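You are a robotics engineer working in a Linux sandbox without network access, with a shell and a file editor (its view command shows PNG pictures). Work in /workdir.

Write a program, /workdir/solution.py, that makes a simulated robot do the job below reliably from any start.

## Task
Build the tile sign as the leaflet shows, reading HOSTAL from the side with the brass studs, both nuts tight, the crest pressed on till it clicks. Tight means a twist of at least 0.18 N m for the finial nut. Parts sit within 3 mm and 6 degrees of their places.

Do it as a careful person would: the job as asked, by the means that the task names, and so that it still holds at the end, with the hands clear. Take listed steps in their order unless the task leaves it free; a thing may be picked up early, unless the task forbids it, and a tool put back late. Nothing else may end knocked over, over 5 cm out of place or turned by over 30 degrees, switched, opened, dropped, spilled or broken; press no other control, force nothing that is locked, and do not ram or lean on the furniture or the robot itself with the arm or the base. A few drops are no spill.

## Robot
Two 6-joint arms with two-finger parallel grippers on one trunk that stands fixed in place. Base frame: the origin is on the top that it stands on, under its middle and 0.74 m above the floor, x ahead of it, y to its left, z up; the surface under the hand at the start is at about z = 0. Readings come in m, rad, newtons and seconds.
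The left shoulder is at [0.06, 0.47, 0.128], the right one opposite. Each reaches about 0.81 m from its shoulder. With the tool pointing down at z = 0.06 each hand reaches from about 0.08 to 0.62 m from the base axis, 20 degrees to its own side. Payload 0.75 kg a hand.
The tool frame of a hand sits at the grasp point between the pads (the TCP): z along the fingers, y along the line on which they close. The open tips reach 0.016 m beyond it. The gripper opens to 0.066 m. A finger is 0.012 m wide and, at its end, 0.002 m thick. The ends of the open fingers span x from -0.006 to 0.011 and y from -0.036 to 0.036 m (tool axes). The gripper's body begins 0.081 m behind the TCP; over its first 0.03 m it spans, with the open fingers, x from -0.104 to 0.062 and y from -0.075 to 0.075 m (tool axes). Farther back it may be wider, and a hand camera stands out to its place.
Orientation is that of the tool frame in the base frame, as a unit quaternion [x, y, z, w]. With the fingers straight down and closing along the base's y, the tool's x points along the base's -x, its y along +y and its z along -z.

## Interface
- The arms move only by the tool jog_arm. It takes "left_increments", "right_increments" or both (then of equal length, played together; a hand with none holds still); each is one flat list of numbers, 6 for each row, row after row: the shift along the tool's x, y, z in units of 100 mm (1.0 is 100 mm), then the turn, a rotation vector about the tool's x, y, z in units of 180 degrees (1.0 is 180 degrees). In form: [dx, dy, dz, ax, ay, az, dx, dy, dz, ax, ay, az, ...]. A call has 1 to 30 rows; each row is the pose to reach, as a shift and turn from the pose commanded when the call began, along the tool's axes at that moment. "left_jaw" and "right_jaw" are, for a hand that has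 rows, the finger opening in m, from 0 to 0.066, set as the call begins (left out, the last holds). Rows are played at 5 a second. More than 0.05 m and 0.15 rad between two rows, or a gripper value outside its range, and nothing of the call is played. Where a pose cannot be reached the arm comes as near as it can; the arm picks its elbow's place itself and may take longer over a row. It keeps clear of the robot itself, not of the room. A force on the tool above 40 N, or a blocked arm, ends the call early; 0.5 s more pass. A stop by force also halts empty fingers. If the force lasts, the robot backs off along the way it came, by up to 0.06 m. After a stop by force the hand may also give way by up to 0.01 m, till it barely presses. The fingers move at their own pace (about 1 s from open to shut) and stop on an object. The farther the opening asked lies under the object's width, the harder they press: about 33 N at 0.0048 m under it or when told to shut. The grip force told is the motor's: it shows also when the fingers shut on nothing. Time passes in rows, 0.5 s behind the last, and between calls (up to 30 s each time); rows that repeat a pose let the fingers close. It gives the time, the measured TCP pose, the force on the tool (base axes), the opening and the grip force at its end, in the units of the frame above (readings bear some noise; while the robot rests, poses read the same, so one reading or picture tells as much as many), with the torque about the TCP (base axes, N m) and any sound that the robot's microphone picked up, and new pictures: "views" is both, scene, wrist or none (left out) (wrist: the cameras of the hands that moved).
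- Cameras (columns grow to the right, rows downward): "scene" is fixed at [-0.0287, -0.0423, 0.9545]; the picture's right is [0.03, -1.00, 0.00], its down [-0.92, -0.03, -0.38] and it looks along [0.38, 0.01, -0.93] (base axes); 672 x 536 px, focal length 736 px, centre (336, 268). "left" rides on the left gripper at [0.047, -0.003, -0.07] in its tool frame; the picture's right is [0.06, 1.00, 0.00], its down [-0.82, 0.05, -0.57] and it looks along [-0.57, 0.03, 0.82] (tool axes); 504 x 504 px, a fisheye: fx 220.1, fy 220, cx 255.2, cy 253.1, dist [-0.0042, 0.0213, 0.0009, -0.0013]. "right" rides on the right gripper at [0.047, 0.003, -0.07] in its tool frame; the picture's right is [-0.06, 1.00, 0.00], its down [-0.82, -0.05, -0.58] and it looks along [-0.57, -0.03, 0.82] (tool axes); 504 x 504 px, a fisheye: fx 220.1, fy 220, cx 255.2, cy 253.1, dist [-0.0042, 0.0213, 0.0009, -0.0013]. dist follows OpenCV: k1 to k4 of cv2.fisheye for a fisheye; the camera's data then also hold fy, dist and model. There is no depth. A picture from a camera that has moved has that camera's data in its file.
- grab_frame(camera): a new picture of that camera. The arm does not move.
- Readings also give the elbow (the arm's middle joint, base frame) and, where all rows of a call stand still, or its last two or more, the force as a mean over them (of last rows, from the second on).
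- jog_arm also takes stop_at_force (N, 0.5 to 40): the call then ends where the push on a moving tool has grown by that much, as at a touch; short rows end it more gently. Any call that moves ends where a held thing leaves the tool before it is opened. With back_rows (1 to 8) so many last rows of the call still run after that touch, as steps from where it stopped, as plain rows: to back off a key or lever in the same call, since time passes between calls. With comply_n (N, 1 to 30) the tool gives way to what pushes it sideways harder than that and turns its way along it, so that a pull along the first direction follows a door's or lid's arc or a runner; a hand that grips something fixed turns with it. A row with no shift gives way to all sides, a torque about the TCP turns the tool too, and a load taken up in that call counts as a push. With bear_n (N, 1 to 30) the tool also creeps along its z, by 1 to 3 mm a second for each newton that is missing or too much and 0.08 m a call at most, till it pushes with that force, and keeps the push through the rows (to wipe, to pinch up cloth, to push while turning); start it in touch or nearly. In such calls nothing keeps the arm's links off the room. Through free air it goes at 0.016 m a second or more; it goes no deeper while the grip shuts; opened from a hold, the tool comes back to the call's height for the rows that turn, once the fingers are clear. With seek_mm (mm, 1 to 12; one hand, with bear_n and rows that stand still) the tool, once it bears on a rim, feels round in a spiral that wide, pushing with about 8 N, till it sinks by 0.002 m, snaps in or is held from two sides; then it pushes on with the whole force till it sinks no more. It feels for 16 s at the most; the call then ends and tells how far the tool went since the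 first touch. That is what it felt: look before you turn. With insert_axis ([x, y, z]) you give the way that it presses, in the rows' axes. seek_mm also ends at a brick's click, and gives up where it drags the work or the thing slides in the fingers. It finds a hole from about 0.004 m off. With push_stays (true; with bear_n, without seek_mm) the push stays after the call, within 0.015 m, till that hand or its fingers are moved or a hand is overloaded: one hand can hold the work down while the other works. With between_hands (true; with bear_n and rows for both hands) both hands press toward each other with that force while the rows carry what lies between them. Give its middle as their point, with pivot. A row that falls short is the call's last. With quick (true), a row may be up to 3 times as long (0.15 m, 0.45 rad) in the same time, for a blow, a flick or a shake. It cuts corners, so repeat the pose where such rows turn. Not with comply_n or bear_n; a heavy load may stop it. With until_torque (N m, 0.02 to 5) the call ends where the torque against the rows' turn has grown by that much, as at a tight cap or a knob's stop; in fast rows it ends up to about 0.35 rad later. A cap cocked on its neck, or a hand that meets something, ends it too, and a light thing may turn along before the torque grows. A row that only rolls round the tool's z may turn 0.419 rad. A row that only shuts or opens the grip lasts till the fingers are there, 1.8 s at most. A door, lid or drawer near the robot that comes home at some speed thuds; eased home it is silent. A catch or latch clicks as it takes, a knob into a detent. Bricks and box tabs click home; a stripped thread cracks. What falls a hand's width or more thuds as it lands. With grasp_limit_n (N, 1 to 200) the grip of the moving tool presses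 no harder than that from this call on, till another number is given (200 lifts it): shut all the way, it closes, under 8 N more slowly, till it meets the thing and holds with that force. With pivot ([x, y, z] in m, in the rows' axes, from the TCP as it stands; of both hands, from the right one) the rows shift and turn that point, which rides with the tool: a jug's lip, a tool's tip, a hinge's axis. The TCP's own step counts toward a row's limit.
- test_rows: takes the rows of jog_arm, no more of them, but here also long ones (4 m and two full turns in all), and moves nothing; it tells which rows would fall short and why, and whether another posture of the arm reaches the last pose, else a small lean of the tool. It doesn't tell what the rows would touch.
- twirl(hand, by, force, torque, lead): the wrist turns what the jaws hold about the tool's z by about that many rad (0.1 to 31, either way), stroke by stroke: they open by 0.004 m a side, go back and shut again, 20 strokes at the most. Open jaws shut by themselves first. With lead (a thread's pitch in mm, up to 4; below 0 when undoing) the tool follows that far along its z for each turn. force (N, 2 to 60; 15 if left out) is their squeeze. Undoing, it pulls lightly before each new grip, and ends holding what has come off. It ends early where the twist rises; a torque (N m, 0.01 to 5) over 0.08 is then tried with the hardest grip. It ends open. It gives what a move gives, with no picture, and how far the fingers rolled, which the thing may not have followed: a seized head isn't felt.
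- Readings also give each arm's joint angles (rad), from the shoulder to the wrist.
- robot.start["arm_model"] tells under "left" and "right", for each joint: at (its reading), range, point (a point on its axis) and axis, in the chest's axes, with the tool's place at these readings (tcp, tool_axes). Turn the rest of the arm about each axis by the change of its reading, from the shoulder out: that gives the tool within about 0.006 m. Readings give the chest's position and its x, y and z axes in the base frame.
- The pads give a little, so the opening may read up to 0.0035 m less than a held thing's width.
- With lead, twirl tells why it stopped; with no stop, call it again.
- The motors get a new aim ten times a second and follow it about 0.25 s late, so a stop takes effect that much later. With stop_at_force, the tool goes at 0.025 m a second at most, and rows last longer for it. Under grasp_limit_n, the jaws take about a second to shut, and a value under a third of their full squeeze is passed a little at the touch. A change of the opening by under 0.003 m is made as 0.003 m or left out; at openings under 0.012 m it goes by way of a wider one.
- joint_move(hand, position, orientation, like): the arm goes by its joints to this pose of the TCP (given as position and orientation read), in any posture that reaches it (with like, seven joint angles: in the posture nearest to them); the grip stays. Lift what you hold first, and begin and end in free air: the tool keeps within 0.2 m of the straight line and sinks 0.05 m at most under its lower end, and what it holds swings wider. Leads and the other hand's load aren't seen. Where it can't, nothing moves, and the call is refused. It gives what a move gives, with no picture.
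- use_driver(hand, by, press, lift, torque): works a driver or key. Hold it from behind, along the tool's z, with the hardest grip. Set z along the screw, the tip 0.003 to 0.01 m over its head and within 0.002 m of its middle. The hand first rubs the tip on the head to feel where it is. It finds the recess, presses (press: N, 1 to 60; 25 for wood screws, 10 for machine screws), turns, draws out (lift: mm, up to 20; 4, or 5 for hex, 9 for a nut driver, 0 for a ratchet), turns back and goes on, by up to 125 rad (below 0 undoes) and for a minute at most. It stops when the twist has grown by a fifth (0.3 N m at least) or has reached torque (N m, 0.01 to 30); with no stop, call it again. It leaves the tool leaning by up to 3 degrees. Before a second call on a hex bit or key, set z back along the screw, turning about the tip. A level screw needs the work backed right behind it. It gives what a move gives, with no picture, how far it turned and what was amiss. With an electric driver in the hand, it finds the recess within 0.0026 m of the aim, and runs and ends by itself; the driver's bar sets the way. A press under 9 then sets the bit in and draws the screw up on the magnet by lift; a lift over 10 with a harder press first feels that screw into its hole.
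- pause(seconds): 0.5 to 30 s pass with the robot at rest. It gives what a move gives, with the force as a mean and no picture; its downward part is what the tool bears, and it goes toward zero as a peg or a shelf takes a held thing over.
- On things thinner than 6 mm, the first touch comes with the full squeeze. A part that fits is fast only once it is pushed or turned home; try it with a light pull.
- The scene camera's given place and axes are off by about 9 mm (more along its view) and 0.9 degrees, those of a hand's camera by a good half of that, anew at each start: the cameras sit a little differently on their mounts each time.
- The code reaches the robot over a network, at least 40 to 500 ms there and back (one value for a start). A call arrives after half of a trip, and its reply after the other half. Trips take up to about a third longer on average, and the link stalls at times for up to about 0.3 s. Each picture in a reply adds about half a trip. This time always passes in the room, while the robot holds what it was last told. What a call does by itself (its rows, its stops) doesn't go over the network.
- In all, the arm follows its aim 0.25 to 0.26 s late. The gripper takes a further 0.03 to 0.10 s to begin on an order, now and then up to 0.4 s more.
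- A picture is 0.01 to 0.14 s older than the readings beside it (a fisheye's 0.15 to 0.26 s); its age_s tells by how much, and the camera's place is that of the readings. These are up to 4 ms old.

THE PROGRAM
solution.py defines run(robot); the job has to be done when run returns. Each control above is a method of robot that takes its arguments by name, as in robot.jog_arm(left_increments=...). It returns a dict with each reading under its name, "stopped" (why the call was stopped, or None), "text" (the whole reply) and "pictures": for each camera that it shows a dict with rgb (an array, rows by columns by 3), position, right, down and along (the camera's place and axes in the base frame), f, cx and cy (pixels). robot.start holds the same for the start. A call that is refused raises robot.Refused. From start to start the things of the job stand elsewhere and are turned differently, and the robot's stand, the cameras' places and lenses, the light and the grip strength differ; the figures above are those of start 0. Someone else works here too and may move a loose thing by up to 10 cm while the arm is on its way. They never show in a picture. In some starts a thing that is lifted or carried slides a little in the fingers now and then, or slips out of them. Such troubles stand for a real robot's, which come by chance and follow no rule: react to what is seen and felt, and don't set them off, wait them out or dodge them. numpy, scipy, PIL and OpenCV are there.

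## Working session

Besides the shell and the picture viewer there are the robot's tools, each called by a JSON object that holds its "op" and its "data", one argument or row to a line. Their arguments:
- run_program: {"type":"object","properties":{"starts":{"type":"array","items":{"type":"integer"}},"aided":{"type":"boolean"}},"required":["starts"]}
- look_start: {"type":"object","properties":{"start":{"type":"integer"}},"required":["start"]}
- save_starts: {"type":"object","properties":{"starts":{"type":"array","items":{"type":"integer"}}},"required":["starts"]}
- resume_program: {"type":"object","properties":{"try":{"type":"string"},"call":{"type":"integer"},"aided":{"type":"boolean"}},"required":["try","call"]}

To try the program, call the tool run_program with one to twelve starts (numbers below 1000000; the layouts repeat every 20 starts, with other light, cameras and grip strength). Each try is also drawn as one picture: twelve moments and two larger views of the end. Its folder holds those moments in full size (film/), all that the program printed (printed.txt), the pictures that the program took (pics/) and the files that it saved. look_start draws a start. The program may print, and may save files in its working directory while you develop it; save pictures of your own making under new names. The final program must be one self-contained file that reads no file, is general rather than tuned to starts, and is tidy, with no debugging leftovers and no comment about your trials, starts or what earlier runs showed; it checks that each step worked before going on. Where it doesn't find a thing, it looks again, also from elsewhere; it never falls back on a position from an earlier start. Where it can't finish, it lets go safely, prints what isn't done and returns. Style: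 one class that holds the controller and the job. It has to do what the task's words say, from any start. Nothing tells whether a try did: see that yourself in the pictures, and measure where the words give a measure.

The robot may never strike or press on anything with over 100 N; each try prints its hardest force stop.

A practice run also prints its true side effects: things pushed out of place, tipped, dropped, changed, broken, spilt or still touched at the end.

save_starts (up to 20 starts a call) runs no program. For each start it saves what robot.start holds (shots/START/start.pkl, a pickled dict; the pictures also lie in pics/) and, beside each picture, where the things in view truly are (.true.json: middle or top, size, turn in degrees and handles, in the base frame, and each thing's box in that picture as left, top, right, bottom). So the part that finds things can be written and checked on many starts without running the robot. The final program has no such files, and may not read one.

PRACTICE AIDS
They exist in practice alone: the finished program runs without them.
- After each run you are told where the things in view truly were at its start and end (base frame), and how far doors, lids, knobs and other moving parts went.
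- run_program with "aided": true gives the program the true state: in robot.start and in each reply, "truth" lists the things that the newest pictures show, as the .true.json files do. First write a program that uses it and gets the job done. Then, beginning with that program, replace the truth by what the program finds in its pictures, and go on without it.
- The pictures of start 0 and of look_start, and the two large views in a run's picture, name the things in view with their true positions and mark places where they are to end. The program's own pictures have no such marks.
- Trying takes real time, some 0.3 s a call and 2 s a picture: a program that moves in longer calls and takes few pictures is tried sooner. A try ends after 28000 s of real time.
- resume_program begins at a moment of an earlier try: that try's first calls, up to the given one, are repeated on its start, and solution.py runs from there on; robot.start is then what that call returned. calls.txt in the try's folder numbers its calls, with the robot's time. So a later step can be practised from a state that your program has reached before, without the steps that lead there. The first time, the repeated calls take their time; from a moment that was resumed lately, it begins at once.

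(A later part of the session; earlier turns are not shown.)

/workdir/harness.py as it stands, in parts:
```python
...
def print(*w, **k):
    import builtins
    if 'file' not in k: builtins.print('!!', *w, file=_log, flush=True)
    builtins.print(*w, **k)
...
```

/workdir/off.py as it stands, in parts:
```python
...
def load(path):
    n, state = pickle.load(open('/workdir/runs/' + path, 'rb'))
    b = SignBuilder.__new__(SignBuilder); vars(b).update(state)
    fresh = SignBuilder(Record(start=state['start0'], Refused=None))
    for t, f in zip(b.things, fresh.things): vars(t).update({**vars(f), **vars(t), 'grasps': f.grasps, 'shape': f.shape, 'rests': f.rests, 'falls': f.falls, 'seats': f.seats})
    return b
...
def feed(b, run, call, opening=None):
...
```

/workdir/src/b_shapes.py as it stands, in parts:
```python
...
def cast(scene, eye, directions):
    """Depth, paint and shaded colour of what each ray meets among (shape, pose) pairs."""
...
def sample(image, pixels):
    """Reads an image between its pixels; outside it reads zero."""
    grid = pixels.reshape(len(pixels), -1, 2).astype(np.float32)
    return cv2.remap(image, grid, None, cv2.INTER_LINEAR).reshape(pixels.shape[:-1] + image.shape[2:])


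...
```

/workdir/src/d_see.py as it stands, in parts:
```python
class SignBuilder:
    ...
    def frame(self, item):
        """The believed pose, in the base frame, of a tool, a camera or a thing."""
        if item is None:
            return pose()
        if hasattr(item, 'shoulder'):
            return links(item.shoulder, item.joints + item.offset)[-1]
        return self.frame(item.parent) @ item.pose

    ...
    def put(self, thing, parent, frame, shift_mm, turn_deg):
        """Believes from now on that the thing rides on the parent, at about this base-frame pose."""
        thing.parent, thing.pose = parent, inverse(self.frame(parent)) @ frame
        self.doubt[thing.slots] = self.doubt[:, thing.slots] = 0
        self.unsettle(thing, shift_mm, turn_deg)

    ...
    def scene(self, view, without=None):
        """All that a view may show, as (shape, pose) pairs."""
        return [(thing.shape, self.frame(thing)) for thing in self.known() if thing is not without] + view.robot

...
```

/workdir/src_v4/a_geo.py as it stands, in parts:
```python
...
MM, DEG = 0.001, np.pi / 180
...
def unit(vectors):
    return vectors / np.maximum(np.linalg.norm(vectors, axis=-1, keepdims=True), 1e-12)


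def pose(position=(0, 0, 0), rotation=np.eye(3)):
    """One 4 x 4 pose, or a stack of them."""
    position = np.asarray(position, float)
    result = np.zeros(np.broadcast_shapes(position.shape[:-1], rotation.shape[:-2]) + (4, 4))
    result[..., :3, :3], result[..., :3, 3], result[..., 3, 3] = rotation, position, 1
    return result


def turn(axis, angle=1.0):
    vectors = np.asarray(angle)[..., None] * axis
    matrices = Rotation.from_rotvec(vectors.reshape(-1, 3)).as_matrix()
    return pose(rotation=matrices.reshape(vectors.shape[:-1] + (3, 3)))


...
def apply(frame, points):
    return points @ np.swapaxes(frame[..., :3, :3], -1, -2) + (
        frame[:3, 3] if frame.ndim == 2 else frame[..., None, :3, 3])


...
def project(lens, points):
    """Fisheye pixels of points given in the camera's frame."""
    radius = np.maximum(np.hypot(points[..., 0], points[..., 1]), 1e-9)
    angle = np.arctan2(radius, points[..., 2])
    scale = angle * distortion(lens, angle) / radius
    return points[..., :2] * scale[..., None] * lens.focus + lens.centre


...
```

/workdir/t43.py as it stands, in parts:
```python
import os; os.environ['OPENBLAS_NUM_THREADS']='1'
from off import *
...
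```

{"op": "run_program", "data": {
  "starts": [102,105,104,190,103,131,164,122,175,161,141,166]
}}

```text
start 102: the program ran to its end; ended at 1051 s after 565 calls; force stops 0; side effects: none; picture: runs/039_start102/film.png
truly, at the start (base frame, m): sign stand middle [0.342, 0.027, 0.067], turned -93.0 degrees; blue letter tile middle [0.357, 0.366, 0.05], turned -93.0 degrees; yellow letter tile middle [0.381, -0.23, 0.05], turned -93.0 degrees; green letter tile middle [0.327, -0.313, 0.05], turned -93.0 degrees; orange letter tile middle [0.303, 0.284, 0.05], turned -93.0 degrees; red letter tile middle [0.403, 0.279, 0.05], turned -93.0 degrees; purple letter tile middle [0.281, -0.226, 0.05], turned -93.0 degrees; top bar middle [0.232, 0.032, 0.032], turned -93.0 degrees; finial nut middle [0.283, 0.209, 0.027], turned 3.0 degrees; finial nut middle [0.317, -0.256, 0.027], turned -60.0 degrees; flower crest middle [0.448, -0.162, 0.022], turned 63.0 degrees; beige work board middle [0.337, 0.027, 0.013], turned -93.0 degrees; tile sign leaflet middle [0.644, 0.066, 0.133], turned -89.0 degrees
truly, at the end (base frame, m): sign stand middle [0.342, 0.027, 0.067], turned -93.0 degrees; blue letter tile middle [0.348, 0.166, 0.066], turned -93.0 degrees; yellow letter tile middle [0.346, 0.11, 0.066], turned -93.0 degrees; green letter tile middle [0.343, 0.055, 0.066], turned -93.0 degrees; orange letter tile middle [0.341, -0.002, 0.066], turned -93.0 degrees; red letter tile middle [0.338, -0.057, 0.066], turned -94.0 degrees; purple letter tile middle [0.336, -0.113, 0.066], turned -93.0 degrees; top bar middle [0.342, 0.026, 0.114], turned -93.0 degrees; finial nut middle [0.35, 0.203, 0.125], turned -50.0 degrees; finial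 nut middle [0.334, -0.15, 0.125], turned -141.0 degrees; flower crest middle [0.342, 0.026, 0.145], turned 87.0 degrees; beige work board middle [0.337, 0.027, 0.013], turned -93.0 degrees
The sign is built.
calls 565 looks 132 real 817

start 105: the program ran to its end; ended at 1131 s after 629 calls; force stops 0; side effects: none; picture: runs/039_start105/film.png
truly, at the start (base frame, m): sign stand middle [0.329, 0.081, 0.067], turned -93.0 degrees; blue letter tile middle [0.349, 0.421, 0.05], turned -93.0 degrees; yellow letter tile middle [0.363, -0.176, 0.05], turned -93.0 degrees; green letter tile middle [0.308, -0.258, 0.05], turned -93.0 degrees; orange letter tile middle [0.294, 0.339, 0.05], turned -93.0 degrees; red letter tile middle [0.394, 0.333, 0.05], turned -93.0 degrees; purple letter tile middle [0.263, -0.17, 0.05], turned -93.0 degrees; top bar middle [0.219, 0.088, 0.032], turned -93.0 degrees; finial nut middle [0.473, 0.295, 0.027], turned -91.0 degrees; finial nut middle [0.413, -0.18, 0.027], turned -142.0 degrees; flower crest middle [0.406, 0.109, 0.022], turned -102.0 degrees; beige work board middle [0.324, 0.082, 0.013], turned -93.0 degrees; tile sign leaflet middle [0.636, 0.116, 0.133], turned -88.0 degrees
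truly, at the end (base frame, m): sign stand middle [0.329, 0.081, 0.067], turned -94.0 degrees; blue letter tile middle [0.337, 0.221, 0.066], turned -94.0 degrees; yellow letter tile middle [0.333, 0.166, 0.066], turned -94.0 degrees; green letter tile middle [0.33, 0.11, 0.066], turned -94.0 degrees; orange letter tile middle [0.327, 0.053, 0.066], turned -94.0 degrees; red letter tile middle [0.323, -0.003, 0.066], turned -95.0 degrees; purple letter tile middle [0.32, -0.058, 0.066], turned -94.0 degrees; top bar middle [0.329, 0.081, 0.114], turned -94.0 degrees; finial nut middle [0.339, 0.258, 0.125], turned -116.0 degrees; finial nut middle [0.318, -0.095, 0.125], turned -156.0 degrees; flower crest middle [0.329, 0.081, 0.145], turned 88.0 degrees; beige work board middle [0.324, 0.082, 0.013], turned -93.0 degrees
second nut: the fingers slid off the second nut
The sign is built.
calls 629 looks 136 real 857

start 104: the program ran to its end; ended at 1195 s after 682 calls; force stops 0; side effects: none; picture: runs/039_start104/film.png
truly, at the start (base frame, m): sign stand middle [0.363, -0.129, 0.067], turned -91.0 degrees; blue letter tile middle [0.371, 0.211, 0.05], turned -91.0 degrees; yellow letter tile middle [0.407, -0.385, 0.05], turned -91.0 degrees; green letter tile middle [0.355, -0.469, 0.05], turned -91.0 degrees; orange letter tile middle [0.319, 0.127, 0.05], turned -91.0 degrees; red letter tile middle [0.419, 0.124, 0.05], turned -91.0 degrees; purple letter tile middle [0.307, -0.383, 0.05], turned -91.0 degrees; top bar middle [0.253, -0.127, 0.032], turned -91.0 degrees; finial nut middle [0.369, 0.328, 0.011], turned 111.0 degrees; finial nut middle [0.257, -0.434, 0.027], turned -104.0 degrees; flower crest middle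 [0.461, -0.345, 0.022], turned -27.0 degrees; beige work board middle [0.358, -0.129, 0.013], turned -91.0 degrees; tile sign leaflet middle [0.647, -0.077, 0.133], turned -91.0 degrees
truly, at the end (base frame, m): sign stand middle [0.363, -0.129, 0.067], turned -91.0 degrees; blue letter tile middle [0.366, 0.01, 0.066], turned -92.0 degrees; yellow letter tile middle [0.365, -0.045, 0.066], turned -91.0 degrees; green letter tile middle [0.364, -0.101, 0.066], turned -92.0 degrees; orange letter tile middle [0.362, -0.157, 0.066], turned -92.0 degrees; red letter tile middle [0.361, -0.213, 0.066], turned -92.0 degrees; purple letter tile middle [0.359, -0.269, 0.066], turned -92.0 degrees; top bar middle [0.362, -0.13, 0.114], turned -91.0 degrees; finial nut middle [0.367, 0.048, 0.125], turned -48.0 degrees; finial nut middle [0.359, -0.306, 0.125], turned -95.0 degrees; flower crest middle [0.362, -0.13, 0.145], turned 90.0 degrees; beige work board middle [0.358, -0.129, 0.013], turned -91.0 degrees
H: the H is not where it was seen
The sign is built.
calls 682 looks 159 real 915

start 190: the program ran to its end; ended at 1092 s after 654 calls; force stops 0; side effects: none; picture: runs/039_start190/film.png
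truly, at the start (base frame, m): sign stand middle [0.345, 0.081, 0.067], turned -91.0 degrees; blue letter tile middle [0.35, 0.421, 0.05], turned -91.0 degrees; yellow letter tile middle [0.392, -0.174, 0.05], turned -91.0 degrees; green letter tile middle [0.341, -0.259, 0.05], turned -91.0 degrees; orange letter tile middle [0.299, 0.337, 0.05], turned -91.0 degrees; red letter tile middle [0.399, 0.336, 0.05], turned -91.0 degrees; purple letter tile middle [0.292, -0.173, 0.05], turned -91.0 degrees; top bar middle [0.235, 0.083, 0.032], turned -91.0 degrees; finial nut middle [0.422, 0.087, 0.027], turned 177.0 degrees; finial nut middle [0.203, -0.18, 0.027], turned 113.0 degrees; flower crest middle [0.434, -0.126, 0.022], turned -117.0 degrees; beige work board middle [0.34, 0.081, 0.013], turned -91.0 degrees; tile sign leaflet middle [0.635, 0.018, 0.133], turned -91.0 degrees
truly, at the end (base frame, m): sign stand middle [0.345, 0.082, 0.067], turned -91.0 degrees; blue letter tile middle [0.348, 0.222, 0.066], turned -91.0 degrees; yellow letter tile middle [0.347, 0.166, 0.066], turned -90.0 degrees; green letter tile middle [0.346, 0.11, 0.066], turned -91.0 degrees; orange letter tile middle [0.345, 0.053, 0.066], turned -91.0 degrees; red letter tile middle [0.344, -0.003, 0.066], turned -90.0 degrees; purple letter tile middle [0.343, -0.058, 0.066], turned -91.0 degrees; top bar middle [0.346, 0.081, 0.114], turned -91.0 degrees; finial nut middle [0.348, 0.259, 0.125], turned -52.0 degrees; finial nut middle [0.343, -0.095, 0.125], turned 89.0 degrees; flower crest middle [0.346, 0.081, 0.145], turned 87.0 degrees; beige work board middle [0.34, 0.081, 0.013], turned -91.0 degrees
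The sign is built.
calls 654 looks 151 real 883

start 103: the program ran to its end; ended at 1213 s after 687 calls; force stops 0; side effects: none; picture: runs/039_start103/film.png
truly, at the start (base frame, m): sign stand middle [0.365, -0.065, 0.067], turned -91.0 degrees; blue letter tile middle [0.372, 0.275, 0.05], turned -91.0 degrees; yellow letter tile middle [0.409, -0.321, 0.05], turned -91.0 degrees; green letter tile middle [0.357, -0.404, 0.05], turned -91.0 degrees; orange letter tile middle [0.321, 0.192, 0.05], turned -91.0 degrees; red letter tile middle [0.421, 0.189, 0.05], turned -91.0 degrees; purple letter tile middle [0.309, -0.318, 0.05], turned -91.0 degrees; top bar middle [0.255, -0.062, 0.032], turned -91.0 degrees; finial nut middle [0.284, 0.227, 0.027], turned -81.0 degrees; finial nut middle [0.495, -0.152, 0.027], turned -36.0 degrees; flower crest middle [0.446, 0.035, 0.022], turned -37.0 degrees; beige work board middle [0.36, -0.064, 0.013], turned -91.0 degrees; tile sign leaflet middle [0.64, -0.1, 0.133], turned -90.0 degrees
truly, at the end (base frame, m): sign stand middle [0.365, -0.064, 0.067], turned -91.0 degrees; blue letter tile middle [0.368, 0.076, 0.066], turned -91.0 degrees; yellow letter tile middle [0.366, 0.02, 0.066], turned -91.0 degrees; green letter tile middle [0.366, -0.036, 0.066], turned -92.0 degrees; orange letter tile middle [0.364, -0.092, 0.066], turned -91.0 degrees; red letter tile middle [0.362, -0.148, 0.066], turned -91.0 degrees; purple letter tile middle [0.362, -0.204, 0.066], turned -91.0 degrees; top bar middle [0.365, -0.064, 0.114], turned -91.0 degrees; finial nut middle [0.369, 0.113, 0.125], turned -155.0 degrees; finial nut middle [0.361, -0.241, 0.125], turned -81.0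 degrees; flower crest middle [0.365, -0.064, 0.145], turned 89.0 degrees; beige work board middle [0.36, -0.064, 0.013], turned -91.0 degrees
first nut: the first nut is not where it was seen
The sign is built.
calls 687 looks 154 real 930

start 131: the program ran to its end; ended at 1534 s after 855 calls; force stops 0; side effects: none; picture: runs/039_start131/film.png
truly, at the start (base frame, m): sign stand middle [0.417, -0.025, 0.067], turned -85.0 degrees; blue letter tile middle [0.366, 0.327, 0.05], turned -90.0 degrees; yellow letter tile middle [0.415, -0.268, 0.05], turned -90.0 degrees; green letter tile middle [0.365, -0.353, 0.05], turned -90.0 degrees; orange letter tile middle [0.316, 0.242, 0.05], turned -90.0 degrees; red letter tile middle [0.416, 0.242, 0.05], turned -90.0 degrees; purple letter tile middle [0.315, -0.268, 0.05], turned -90.0 degrees; top bar middle [0.255, -0.013, 0.032], turned -90.0 degrees; finial nut middle [0.372, 0.387, 0.027], turned 18.0 degrees; finial nut middle [0.208, -0.109, 0.027], turned -18.0 degrees; flower crest middle [0.288, -0.362, 0.022], turned 137.0 degrees; beige work board middle [0.36, -0.013, 0.013], turned -90.0 degrees; tile sign leaflet middle [0.64, 0.0, 0.133], turned -90.0 degrees
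truly, at the end (base frame, m): sign stand middle [0.417, -0.025, 0.067], turned -85.0 degrees; blue letter tile middle [0.43, -0.164, 0.066], turned 95.0 degrees; yellow letter tile middle [0.424, -0.108, 0.066], turned 95.0 degrees; green letter tile middle [0.42, -0.052, 0.066], turned 95.0 degrees; orange letter tile middle [0.415, 0.002, 0.066], turned 96.0 degrees; red letter tile middle [0.41, 0.058, 0.066], turned 96.0 degrees; purple letter tile middle [0.405, 0.115, 0.066], turned 95.0 degrees; top bar middle [0.418, -0.025, 0.114], turned -85.0 degrees; finial nut middle [0.401, 0.151, 0.125], turned -44.0 degrees; finial nut middle [0.433, -0.201, 0.125], turned -92.0 degrees; flower crest middle [0.418, -0.025, 0.145], turned 95.0 degrees
second nut: the fingers slid off the second nut
second nut: the fingers slid off the second nut
The sign is built.
calls 855 looks 183 real 1076

start 164: the program ran to its end; ended at 1400 s after 680 calls; force stops 0; side effects: none; picture: runs/039_start164/film.png
truly, at the start (base frame, m): sign stand middle [0.363, -0.129, 0.067], turned -91.0 degrees; blue letter tile middle [0.371, 0.211, 0.05], turned -91.0 degrees; yellow letter tile middle [0.407, -0.386, 0.05], turned -91.0 degrees; green letter tile middle [0.355, -0.469, 0.05], turned -91.0 degrees; orange letter tile middle [0.319, 0.127, 0.05], turned -91.0 degrees; red letter tile middle [0.419, 0.124, 0.05], turned -91.0 degrees; purple letter tile middle [0.307, -0.383, 0.05], turned -91.0 degrees; top bar middle [0.253, -0.127, 0.032], turned -91.0 degrees; finial nut middle [0.369, 0.328, 0.011], turned 111.0 degrees; finial nut middle [0.256, -0.434, 0.027], turned -104.0 degrees; flower crest middle [0.46, -0.345, 0.022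], turned -27.0 degrees; beige work board middle [0.358, -0.129, 0.013], turned -91.0 degrees; tile sign leaflet middle [0.647, -0.077, 0.133], turned -91.0 degrees
truly, at the end (base frame, m): sign stand middle [0.363, -0.128, 0.067], turned -92.0 degrees; blue letter tile middle [0.368, 0.012, 0.066], turned -92.0 degrees; yellow letter tile middle [0.366, -0.044, 0.066], turned -92.0 degrees; green letter tile middle [0.364, -0.099, 0.066], turned -92.0 degrees; orange letter tile middle [0.363, -0.155, 0.066], turned -92.0 degrees; red letter tile middle [0.361, -0.211, 0.066], turned -92.0 degrees; purple letter tile middle [0.359, -0.267, 0.066], turned -92.0 degrees; top bar middle [0.364, -0.127, 0.114], turned -92.0 degrees; finial nut middle [0.369, 0.049, 0.125], turned -19.0 degrees; finial nut middle [0.358, -0.305, 0.125], turned -113.0 degrees; flower crest middle [0.364, -0.127, 0.145], turned 88.0 degrees; beige work board middle [0.358, -0.129, 0.013], turned -91.0 degrees
second nut: the fingers slid off the second nut
The sign is built.
calls 680 looks 154 real 977

start 122: the program ran to its end; ended at 1236 s after 700 calls; force stops 0; side effects: none; picture: runs/039_start122/film.png
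truly, at the start (base frame, m): sign stand middle [0.342, 0.027, 0.067], turned -93.0 degrees; blue letter tile middle [0.357, 0.367, 0.05], turned -93.0 degrees; yellow letter tile middle [0.381, -0.23, 0.05], turned -93.0 degrees; green letter tile middle [0.327, -0.313, 0.05], turned -93.0 degrees; orange letter tile middle [0.303, 0.284, 0.05], turned -93.0 degrees; red letter tile middle [0.403, 0.279, 0.05], turned -93.0 degrees; purple letter tile middle [0.281, -0.226, 0.05], turned -93.0 degrees; top bar middle [0.232, 0.032, 0.032], turned -93.0 degrees; finial nut middle [0.283, 0.209, 0.027], turned 3.0 degrees; finial nut middle [0.317, -0.256, 0.027], turned -60.0 degrees; flower crest middle [0.448, -0.162, 0.022], turned 63.0 degrees; beige work board middle [0.337, 0.027, 0.013], turned -93.0 degrees; tile sign leaflet middle [0.644, 0.066, 0.133], turned -89.0 degrees
truly, at the end (base frame, m): sign stand middle [0.342, 0.027, 0.067], turned -93.0 degrees; blue letter tile middle [0.348, 0.167, 0.066], turned -93.0 degrees; yellow letter tile middle [0.346, 0.111, 0.066], turned -92.0 degrees; green letter tile middle [0.343, 0.055, 0.066], turned -93.0 degrees; orange letter tile middle [0.341, -0.001, 0.066], turned -92.0 degrees; red letter tile middle [0.338, -0.058, 0.066], turned -93.0 degrees; purple letter tile middle [0.336, -0.112, 0.066], turned -93.0 degrees; top bar middle [0.342, 0.026, 0.114], turned -92.0 degrees; finial nut middle [0.35, 0.204, 0.125], turned -21.0 degrees; finial nut middle [0.334, -0.15, 0.125], turned -141.0 degrees; flower crest middle [0.342, 0.026, 0.145], turned 87.0 degrees; beige work board middle [0.337, 0.027, 0.013], turned -93.0 degrees
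The sign is built.
calls 700 looks 176 real 965

start 175: the program ran to its end; ended at 1124 s after 608 calls; force stops 0; side effects: none; picture: runs/039_start175/film.png
truly, at the start (base frame, m): sign stand middle [0.375, 0.0, 0.067], turned -90.0 degrees; blue letter tile middle [0.375, 0.34, 0.05], turned -90.0 degrees; yellow letter tile middle [0.425, -0.255, 0.05], turned -90.0 degrees; green letter tile middle [0.375, -0.34, 0.05], turned -90.0 degrees; orange letter tile middle [0.325, 0.255, 0.05], turned -90.0 degrees; red letter tile middle [0.425, 0.255, 0.05], turned -90.0 degrees; purple letter tile middle [0.325, -0.255, 0.05], turned -90.0 degrees; top bar middle [0.265, 0.0, 0.032], turned -90.0 degrees; finial nut middle [0.487, 0.003, 0.027], turned -102.0 degrees; finial nut middle [0.381, -0.392, 0.027], turned 174.0 degrees; flower crest middle [0.195, -0.059, 0.017], turned 120.0 degrees; beige work board middle [0.37, 0.0, 0.013], turned -90.0 degrees; tile sign leaflet middle [0.644, -0.018, 0.133], turned -91.0 degrees
truly, at the end (base frame, m): sign stand middle [0.375, 0.0, 0.067], turned -90.0 degrees; blue letter tile middle [0.376, 0.139, 0.066], turned -91.0 degrees; yellow letter tile middle [0.376, 0.084, 0.066], turned -90.0 degrees; green letter tile middle [0.375, 0.028, 0.066], turned -90.0 degrees; orange letter tile middle [0.375, -0.028, 0.066], turned -91.0 degrees; red letter tile middle [0.375, -0.085, 0.066], turned -90.0 degrees; purple letter tile middle [0.375, -0.139, 0.066], turned -90.0 degrees; top bar middle [0.375, 0.0, 0.114], turned -90.0 degrees; finial nut middle [0.375, 0.177, 0.125], turned -54.0 degrees; finial nut middle [0.375, -0.177, 0.125], turned 120.0 degrees; flower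 crest middle [0.375, 0.0, 0.145], turned 90.0 degrees
The sign is built.
calls 608 looks 139 real 848

start 161: the program ran to its end; ended at 1217 s after 649 calls; force stops 0; side effects: none; picture: runs/039_start161/film.png
truly, at the start (base frame, m): sign stand middle [0.366, -0.089, 0.067], turned -89.0 degrees; blue letter tile middle [0.362, 0.251, 0.05], turned -89.0 degrees; yellow letter tile middle [0.419, -0.344, 0.05], turned -89.0 degrees; green letter tile middle [0.37, -0.429, 0.05], turned -89.0 degrees; orange letter tile middle [0.313, 0.165, 0.05], turned -89.0 degrees; red letter tile middle [0.413, 0.166, 0.05], turned -89.0 degrees; purple letter tile middle [0.319, -0.345, 0.05], turned -89.0 degrees; top bar middle [0.256, -0.09, 0.032], turned -89.0 degrees; finial nut middle [0.314, 0.286, 0.027], turned 119.0 degrees; finial nut middle [0.451, -0.049, 0.027], turned -59.0 degrees; flower crest middle [0.481, -0.369, 0.022], turned 172.0 degrees; beige work board middle [0.361, -0.089, 0.013], turned -89.0 degrees; tile sign leaflet middle [0.64, -0.1, 0.133], turned -90.0 degrees
truly, at the end (base frame, m): sign stand middle [0.366, -0.089, 0.067], turned -89.0 degrees; blue letter tile middle [0.365, 0.05, 0.066], turned -89.0 degrees; yellow letter tile middle [0.365, -0.005, 0.066], turned -89.0 degrees; green letter tile middle [0.366, -0.061, 0.066], turned -90.0 degrees; orange letter tile middle [0.367, -0.117, 0.066], turned -90.0 degrees; red letter tile middle [0.367, -0.172, 0.066], turned -90.0 degrees; top bar middle [0.367, -0.088, 0.114], turned -89.0 degrees; finial nut middle [0.364, 0.088, 0.125], turned 78.0 degrees; finial nut middle [0.368, -0.266, 0.125], turned -62.0 degrees; flower crest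 middle [0.367, -0.088, 0.145], turned 91.0 degrees; beige work board middle [0.361, -0.089, 0.013], turned -89.0 degrees
The sign is built.
calls 649 looks 147 real 925

start 141: the program ran to its end; ended at 1122 s after 651 calls; force stops 0; side effects: none; picture: runs/039_start141/film.png
truly, at the start (base frame, m): sign stand middle [0.366, -0.089, 0.067], turned -89.0 degrees; blue letter tile middle [0.362, 0.251, 0.05], turned -89.0 degrees; yellow letter tile middle [0.42, -0.343, 0.05], turned -89.0 degrees; green letter tile middle [0.371, -0.429, 0.05], turned -89.0 degrees; orange letter tile middle [0.313, 0.165, 0.05], turned -89.0 degrees; red letter tile middle [0.413, 0.167, 0.05], turned -89.0 degrees; purple letter tile middle [0.32, -0.345, 0.05], turned -89.0 degrees; top bar middle [0.256, -0.09, 0.032], turned -89.0 degrees; finial nut middle [0.314, 0.286, 0.027], turned 119.0 degrees; finial nut middle [0.451, -0.049, 0.027], turned -59.0 degrees; flower crest middle [0.481, -0.369, 0.022], turned 172.0 degrees; beige work board middle [0.361, -0.089, 0.013], turned -89.0 degrees; tile sign leaflet middle [0.64, -0.1, 0.133], turned -90.0 degrees
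truly, at the end (base frame, m): sign stand middle [0.366, -0.089, 0.067], turned -89.0 degrees; blue letter tile middle [0.365, 0.051, 0.066], turned -89.0 degrees; yellow letter tile middle [0.365, -0.004, 0.066], turned -90.0 degrees; green letter tile middle [0.366, -0.06, 0.066], turned -89.0 degrees; orange letter tile middle [0.367, -0.116, 0.066], turned -89.0 degrees; red letter tile middle [0.367, -0.172, 0.066], turned -89.0 degrees; purple letter tile middle [0.368, -0.229, 0.066], turned -90.0 degrees; top bar middle [0.366, -0.088, 0.113], turned -89.0 degrees; finial nut middle [0.364, 0.088, 0.125], turned 54.0 degrees; finial nut middle [0.368, -0.266, 0.125], turned 105.0 degrees; flower crest middle [0.366, -0.088, 0.145], turned 91.0 degrees; beige work board middle [0.361, -0.089, 0.013], turned -89.0 degrees
The sign is built.
calls 651 looks 148 real 887

start 166: the program ran to its end; ended at 1117 s after 602 calls; force stops 0; side effects: none; picture: runs/039_start166/film.png
truly, at the start (base frame, m): sign stand middle [0.335, 0.052, 0.067], turned 97.0 degrees; blue letter tile middle [0.336, 0.385, 0.05], turned -88.0 degrees; yellow letter tile middle [0.41, -0.208, 0.05], turned -88.0 degrees; green letter tile middle [0.363, -0.295, 0.05], turned -88.0 degrees; orange letter tile middle [0.29, 0.298, 0.05], turned -88.0 degrees; red letter tile middle [0.39, 0.302, 0.05], turned -88.0 degrees; purple letter tile middle [0.31, -0.212, 0.05], turned -88.0 degrees; top bar middle [0.24, 0.041, 0.032], turned -88.0 degrees; finial nut middle [0.19, 0.263, 0.027], turned 170.0 degrees; finial nut middle [0.375, -0.182, 0.027], turned 86.0 degrees; flower crest middle [0.468, 0.127, 0.022], turned 74.0 degrees; beige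 work board middle [0.345, 0.045, 0.013], turned -88.0 degrees; tile sign leaflet middle [0.647, 0.013, 0.133], turned -90.0 degrees
truly, at the end (base frame, m): sign stand middle [0.335, 0.053, 0.067], turned 97.0 degrees; blue letter tile middle [0.317, 0.191, 0.066], turned -83.0 degrees; yellow letter tile middle [0.324, 0.136, 0.066], turned -82.0 degrees; green letter tile middle [0.331, 0.081, 0.066], turned -82.0 degrees; orange letter tile middle [0.339, 0.025, 0.066], turned -82.0 degrees; red letter tile middle [0.346, -0.031, 0.066], turned -83.0 degrees; purple letter tile middle [0.353, -0.086, 0.066], turned -82.0 degrees; top bar middle [0.334, 0.053, 0.114], turned -83.0 degrees; finial nut middle [0.312, 0.228, 0.125], turned 158.0 degrees; finial nut middle [0.358, -0.123, 0.125], turned -69.0 degrees; flower crest middle [0.334, 0.053, 0.145], turned 97.0 degrees; beige work board middle [0.345, 0.045, 0.013], turned -88.0 degrees
The sign is built.
calls 602 looks 139 real 861
```

```bash
cd /workdir; ls runs/039_start131/film; python - <<'EOF'
import cv2,glob,numpy as np
ims=[]
for r in ('131','166'):
    row=[]
    for n in (5,6,10,11):
        im=cv2.imread(f'runs/039_start{r}/looks/{n+10:03d}.jpg'); row.append(cv2.resize(im[0:600,200:800],(480,480),interpolation=cv2.INTER_AREA))
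    ims.append(np.hstack(row))
cv2.imwrite('v/a.jpg',np.vstack(ims),[1,90])
EOF
grep "find stand" runs/039_start131/log.txt runs/039_start166/log.txt
```

```text
00_0s.png
01_66s.png
02_103s.png
03_169s.png
04_237s.png
05_374s.png
06_514s.png
07_752s.png
08_884s.png
09_1094s.png
10_1283s.png
11_1534s.png
runs/039_start131/log.txt:      find stand [415.  -23.9  12.2] [0.0, 0.0, 1.0] 2294 2480
runs/039_start131/log.txt:      find stand [416.6 -24.6  12.1] [0.0, -0.0, 1.0] 2401 2567
runs/039_start166/log.txt:      find stand [341.   54.3  12.1] [0.0, 0.0, 1.0] 2201 2546
runs/039_start166/log.txt:      find stand [341.8  54.6  12.1] [-0.0, -0.0, 1.0] 2019 2385
```

View /workdir/v/a.jpg

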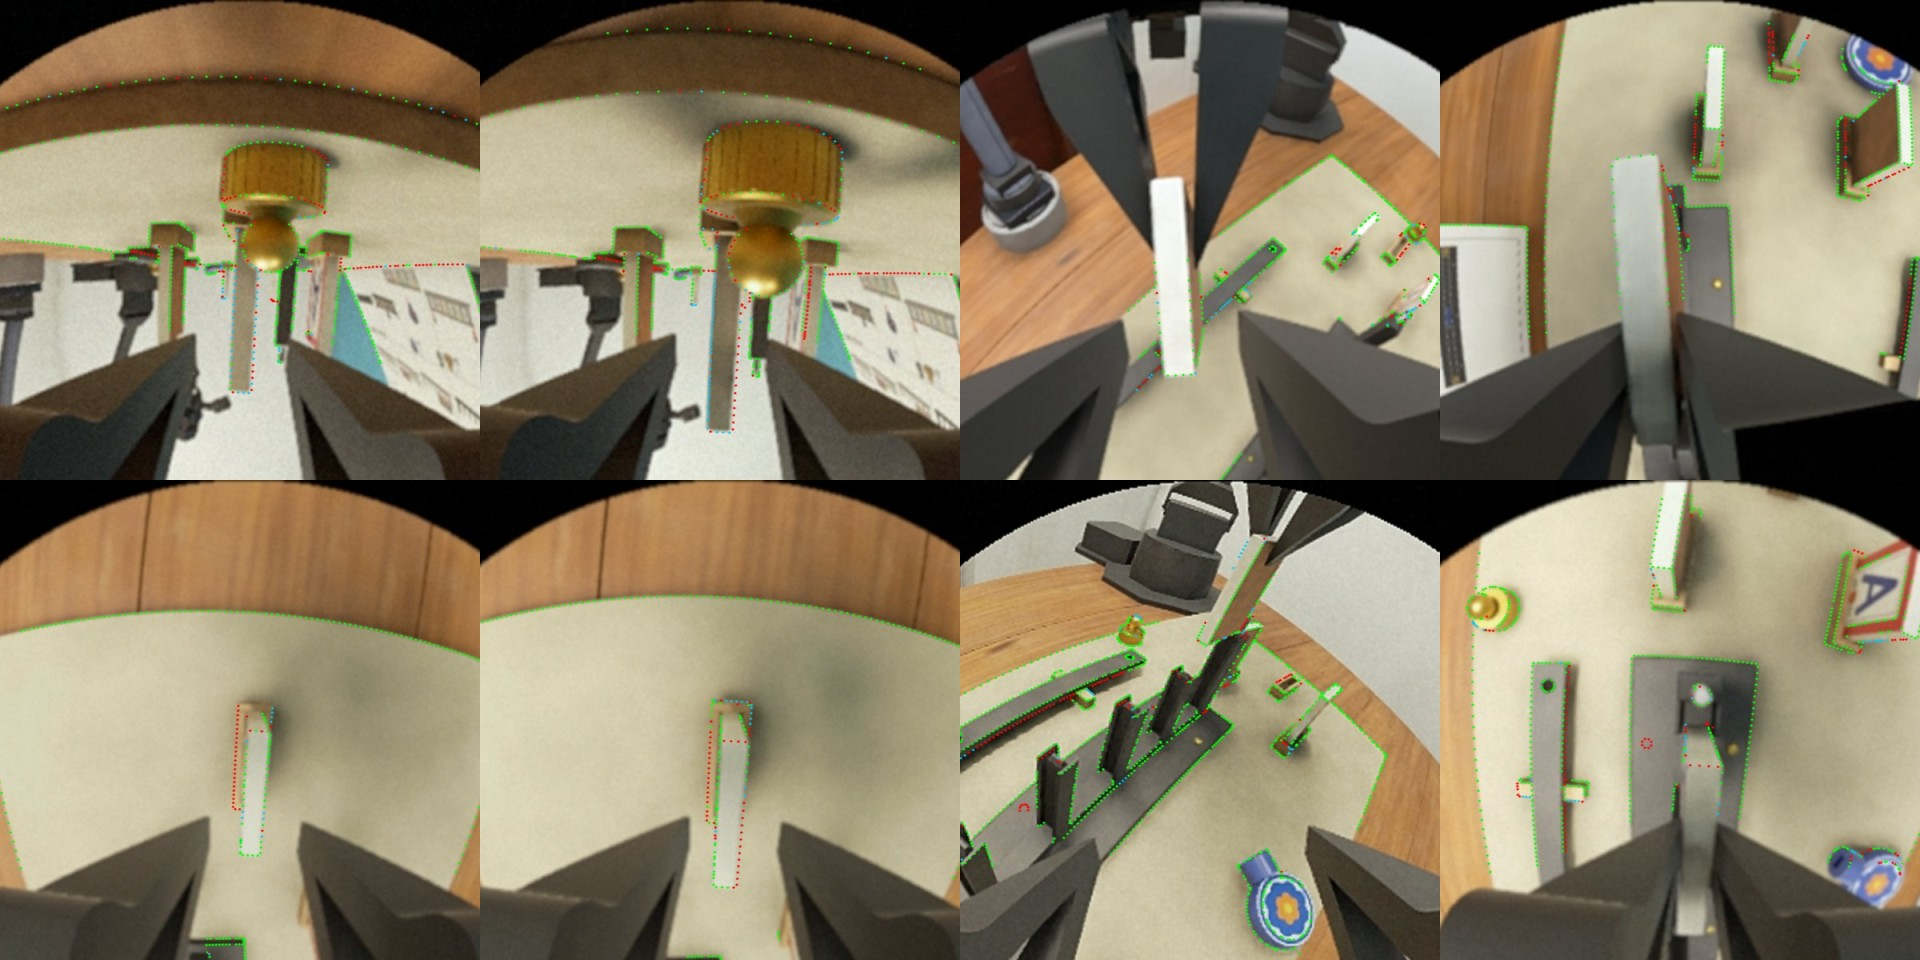

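View /workdir/runs/039_start131/film.png

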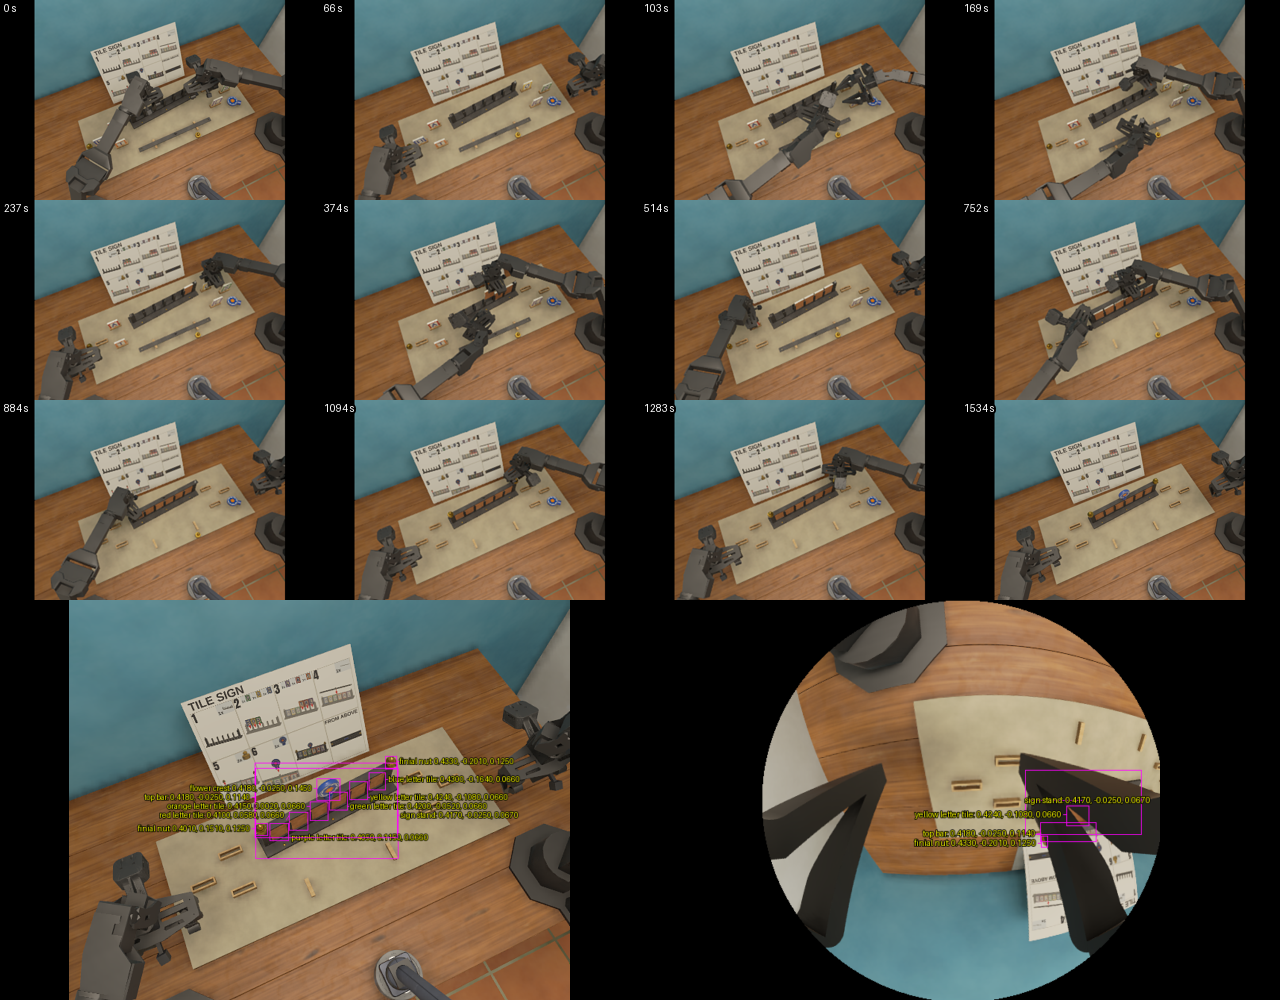

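```bash
cd /workdir; cat t30.py; cat > t44.py <<'EOF'
from off import *
Y0={}
for s in range(20):
    T=json.load(open(f'shots/{s}/pics/000_scene.true.json'))['things']; Y0[s]=[t for t in T if 'stand' in t['name']][0]['yaw']
print(Y0)
for r in sorted(glob.glob('runs/0[23]*_start*/ck_H.pkl')):
    n,st=pickle.load(open(r,'rb')); s=int(r.split('start')[1].split('/')[0]); t=st['stand']
    if t.pose is None: print(r,'none'); continue
    f=st['board'].pose@t.pose; yaw=np.degrees(np.arctan2(f[1,0],f[0,0]))-90
    e=(yaw-Y0[s%20]+180)%360-180
    if abs(e)>3: print(r,round(e))
EOF
python t44.py
```

```text
from off import *
import resource
rss=lambda: resource.getrusage(resource.RUSAGE_SELF).ru_maxrss//1024
for run in sys.argv[1:]:
    b=load(run+'/ck_H.pkl')
    old={t.name:b.frame(t) for t in b.things}
    for k in range(5,15): feed(b,run,k,.066)
    t0=time.time()
    for t in b.things[1:]:
        ok=b.find(t,b.views[-10:]); e=np.linalg.norm((b.frame(t)-old[t.name])[:3,3])/MM if ok else -1
        print(t.name[:5],f'{e:.1f}', np.round([b.read_print(t,v) for v in b.views[-10:]],1)[np.nonzero([b.read_print(t,v) for v in b.views[-10:]])].tolist() if t.name in WORD else '',end='; ')
    print('rss',rss(),round(time.time()-t0,1))
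{0: -90.0, 1: -89.0, 2: -93.0, 3: -91.0, 4: -91.0, 5: -93.0, 6: 97.0, 7: -91.0, 8: -90.0, 9: -89.0, 10: -91.0, 11: -85.0, 12: -89.0, 13: -90.0, 14: -90.0, 15: -90.0, 16: -89.0, 17: -87.0, 18: -88.0, 19: -89.0}
runs/025_start31/ck_H.pkl -179
runs/029_start56/ck_H.pkl 180
runs/039_start131/ck_H.pkl -179
runs/039_start166/ck_H.pkl -179
```

```bash
cd /workdir; cat > t45.py <<'EOF'
import os; os.environ['OPENBLAS_NUM_THREADS']='1'
from off import *
from multiprocessing import Pool
cv2.setNumThreads(1)
def studs(b,view):
    spots=np.array([(x+dx,y+dy,8.5) for x in (-25,25) for y in (-140,0,140) for dx in (-1.5,0,1.5) for dy in (-1.5,0,1.5)])*MM
    camera=b.frame(view.camera); lines=apply(b.frame(b.stand),spots)-camera[:3,3]; rng=np.linalg.norm(lines,axis=1)
    pixels=project(view.camera.lens,lines@camera[:3,:3])
    shown=(sample(view.free,pixels)>0.99)&(cast(b.scene(view),camera[:3,3],unit(lines))[0]>rng-5*MM)
    col=sample(view.image,pixels); y=(col[:,0]-col[:,2])/(col.sum(1)+20)
    return np.where(shown.reshape(6,9).all(1),y.reshape(6,9).max(1),np.nan),rng.reshape(6,9).mean(1),-unit(lines)[::9,2]
def one(run):
    b=load(run+'/ck_H.pkl'); s=int(run.split('start')[1])
    if (abs(b.frame(b.stand)[0,0]+1)<0.5)!=(s%20==6): b.put(b.stand,b.board,b.frame(b.stand)@turn(Z,np.pi),1,1)
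    R=[]
    for k in range(5,15):
        v=feed(b,run,k,.066); y,r,el=studs(b,v); R+= [(s,k,i,y[i],r[i],el[i]) for i in range(6) if np.isfinite(y[i])]
    return R
runs=[r[5:-9] for r in sorted(glob.glob('runs/03[019]_start*/ck_H.pkl')+glob.glob('runs/029_start*/ck_H.pkl')+glob.glob('runs/025_start*/ck_H.pkl'))]
with Pool(2) as p: RR=p.map(one,runs)
pickle.dump((runs,RR),open('studs.pkl','wb'))
for run,R in zip(runs,RR):
    R=np.array(R); print(run,'front',np.sort((R[R[:,2]<3,3]*100).round()).astype(int),'back',np.sort((R[R[:,2]>=3,3]*100).round()).astype(int))
EOF
time python t45.py
```

```text
025_start24 front [11 11 12 12 12 12 12 13 13 15 17 17 18 18 18 20 21] back [3 4 4 4 4 5 5 5 5 6]
025_start27 front [ 8  9  9 11 13 13 13 14 14 14 15 15 15 18 18 19 21 21] back [4 4 4 4 4 4 5 5 5 5 5 5 5]
025_start31 front [11 12 12 13 13 14 14 15 15 15 15 15 16 16 16 18 19 20 23] back [4 5 6 6 7 7 7 7 7 8 8]
025_start33 front [10 11 12 13 13 14 14 14 14 15 15 15 15 15 19 20 21 21 22 22 24] back [3 3 3 3 3 4 4 4 4 5 5 5 5]
025_start35 front [ 9 10 11 12 12 13 14 14 15 15 15 16 17 17 18 18 20 23] back [4 4 4 4 5 5 5 5 5 5 5 6]
025_start38 front [ 9 10 12 12 13 14 15 15 16 17 18 18 19 19 20 25 26 30] back [4 4 4 4 4 5 5 6 6 8]
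029_start41 front [ 7 10 11 12 12 13 14 15 16 16 16 17 17 19 21 21 21] back [3 3 3 4 4 4 5 5 6]
029_start49 front [10 11 11 12 12 12 15 15 15 16 17 17 19 19 20 20 21 23 23 24] back [1 1 1 2 2 2 3 3 4 4 4]
029_start50 front [ 8 10 11 12 12 13 15 16 16 16 18 19 19 20 21 23 24] back [3 3 3 4 4 4 4 5 5]
029_start52 front [ 9 10 10 11 12 13 16 16 17 17 17 17 18 20 22 23 26] back [3 3 3 3 4 4 4 4 4 4 4 5]
029_start54 front [ 8 10 11 11 12 12 13 13 13 14 14 17 17 17 19 19 20 20 22] back [3 3 4 4 4 4 4 5 5]
029_start56 front [10 13 13 14 14 15 15 15 16 16 19 19 19 20 25] back [3 4 4 4 4 4 5 5 5 5 5 6]
029_start57 front [ 9 11 11 12 12 12 13 14 16 16 16 17 18 20 21 21 23 24] back [4 4 4 5 5 5 5 5 6 6 6 6]
030_start50 front [10 11 12 13 13 13 14 15 15 16 20 20 20 21 22 22 24] back [3 3 3 3 4 4 4 5 5]
030_start56 front [11 12 12 14 14 15 17 18 18 19 20 20 20 21 24] back [4 4 4 4 5 5 5 5 5 5 6]
030_start57 front [10 11 12 12 13 13 13 15 15 16 16 17 18 18 20 21 22 25] back [4 4 4 4 5 5 5 5 5 6 6 6]
030_start59 front [11 11 12 13 13 13 14 14 15 15 18 18 19 20 20 23 26 27] back [5 5 6 6 6 6 6 6 7 7]
030_start62 front [10 12 12 14 15 16 17 17 17 18 18 19 21 22 23 24] back [5 5 5 6 6 6 6 6 6 6 6]
030_start65 front [11 11 11 11 12 14 14 14 15 15 17 17 18 18 20 20 21 21 24] back [3 4 4 4 4 4 5 5]
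030_start67 front [ 8  9 10 10 11 12 13 13 14 14 15 15 15 16 16 17 18 19 21 21] back [2 3 3 3 3 3 3 3 3 4 4 4 4]
030_start78 front [ 8 12 12 13 13 13 15 16 16 16 17 18 19 19 19 23 24] back [4 4 5 5 6 6 6 6 7]
031_start80 front [ 9 11 11 12 13 14 15 18 18 19 20 20 21 22 22 26] back [2 2 2 2 2 3 3 3 3 3 3]
031_start81 front [10 10 10 11 13 13 13 15 16 18 19 20 20 21 22 22 23 24] back [2 3 3 3 3 3 3 4 4]
031_start82 front [ 9 11 12 12 12 12 14 14 14 17 18 18 19 19 20 21 21 23] back [2 2 3 3 3 3 3 4 4 5 5 5]
031_start83 front [ 9 10 11 11 12 13 14 14 14 15 15 15 15 15 17 19 20 21 22] back [5 6 6 6 6 7 7 7 7 7]
031_start84 front [10 11 12 13 14 14 15 16 16 17 17 17 20 20 20 27] back [6 6 6 6 6 6 6 7 7 7]
031_start85 front [11 12 13 13 13 14 15 15 16 18 18 18 19 20 21 25] back [4 4 4 5 5 6 6]
031_start86 front [10 15 16 17 17 18 18 18 20 21] back [3 4 4 4 4 4 4 4 4 5 5 5 5 5 5 5 5 6 6]
031_start87 front [10 12 14 14 17 17 18 18 19 19 19 20 20 22 23 24 26] back [4 4 4 4 5 5 5 5 5 5 5 5 6]
039_start102 front [ 9 10 13 13 13 13 15 16 19 21 21 22 22 24 29] back [2 3 3 3 4 4 4 5 6]
039_start103 front [10 11 12 12 13 13 15 15 16 17 18 18 18 19 19 20 22 23 23] back [3 3 3 4 4 4 4 4 4 4]
039_start104 front [ 9 12 14 14 14 14 14 16 17 18 19 19 19 20 20 21 23] back [3 4 4 4 4 4 6 6 7]
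039_start105 front [ 9 10 12 13 13 13 14 14 14 15 16 17 19 20 20 22 23] back [2 2 3 3 3 3 4]
039_start122 front [10 10 12 12 13 14 15 15 16 18 18 19 19 19 20 23 23 24] back [4 5 5 5 5 5 6 6 6 6 7]
039_start131 front [ 9 11 12 14 14 15 15 15 15 15 16 16 16 17 18 19 19 21] back [3 3 4 4 5 5 5 5 5 6]
039_start141 front [10 12 14 15 15 16 17 17 18 18 19] back [4 4 4 4 4 4 5 5]
039_start161 front [ 9 10 11 11 12 14 15 15 15 15 16 16 17 17 17 18 20 24] back [5 5 6 6 6 6 7 7]
039_start164 front [11 11 11 14 17 17 20 21] back [3 4 4 4 4 5 5]
039_start166 front [12 14 15 16 17 17 19 19 20 20] back [4 5 5 5 5 5 5 5 6 6 6 6 6 6 6 6 6 6 6 7]
039_start175 front [ 9 12 12 12 12 13 14 14 15 16 16 16 19 20 20 21 24] back [3 3 3 3 4 4 4 4 4 5 5 5 5]
039_start190 front [11 11 12 12 12 13 15 15 15 16 17 17 19 19 23 24] back [3 3 3 3 3 4 4 5]
real	1m11.217s
user	2m3.587s
sys	0m1.549s
```

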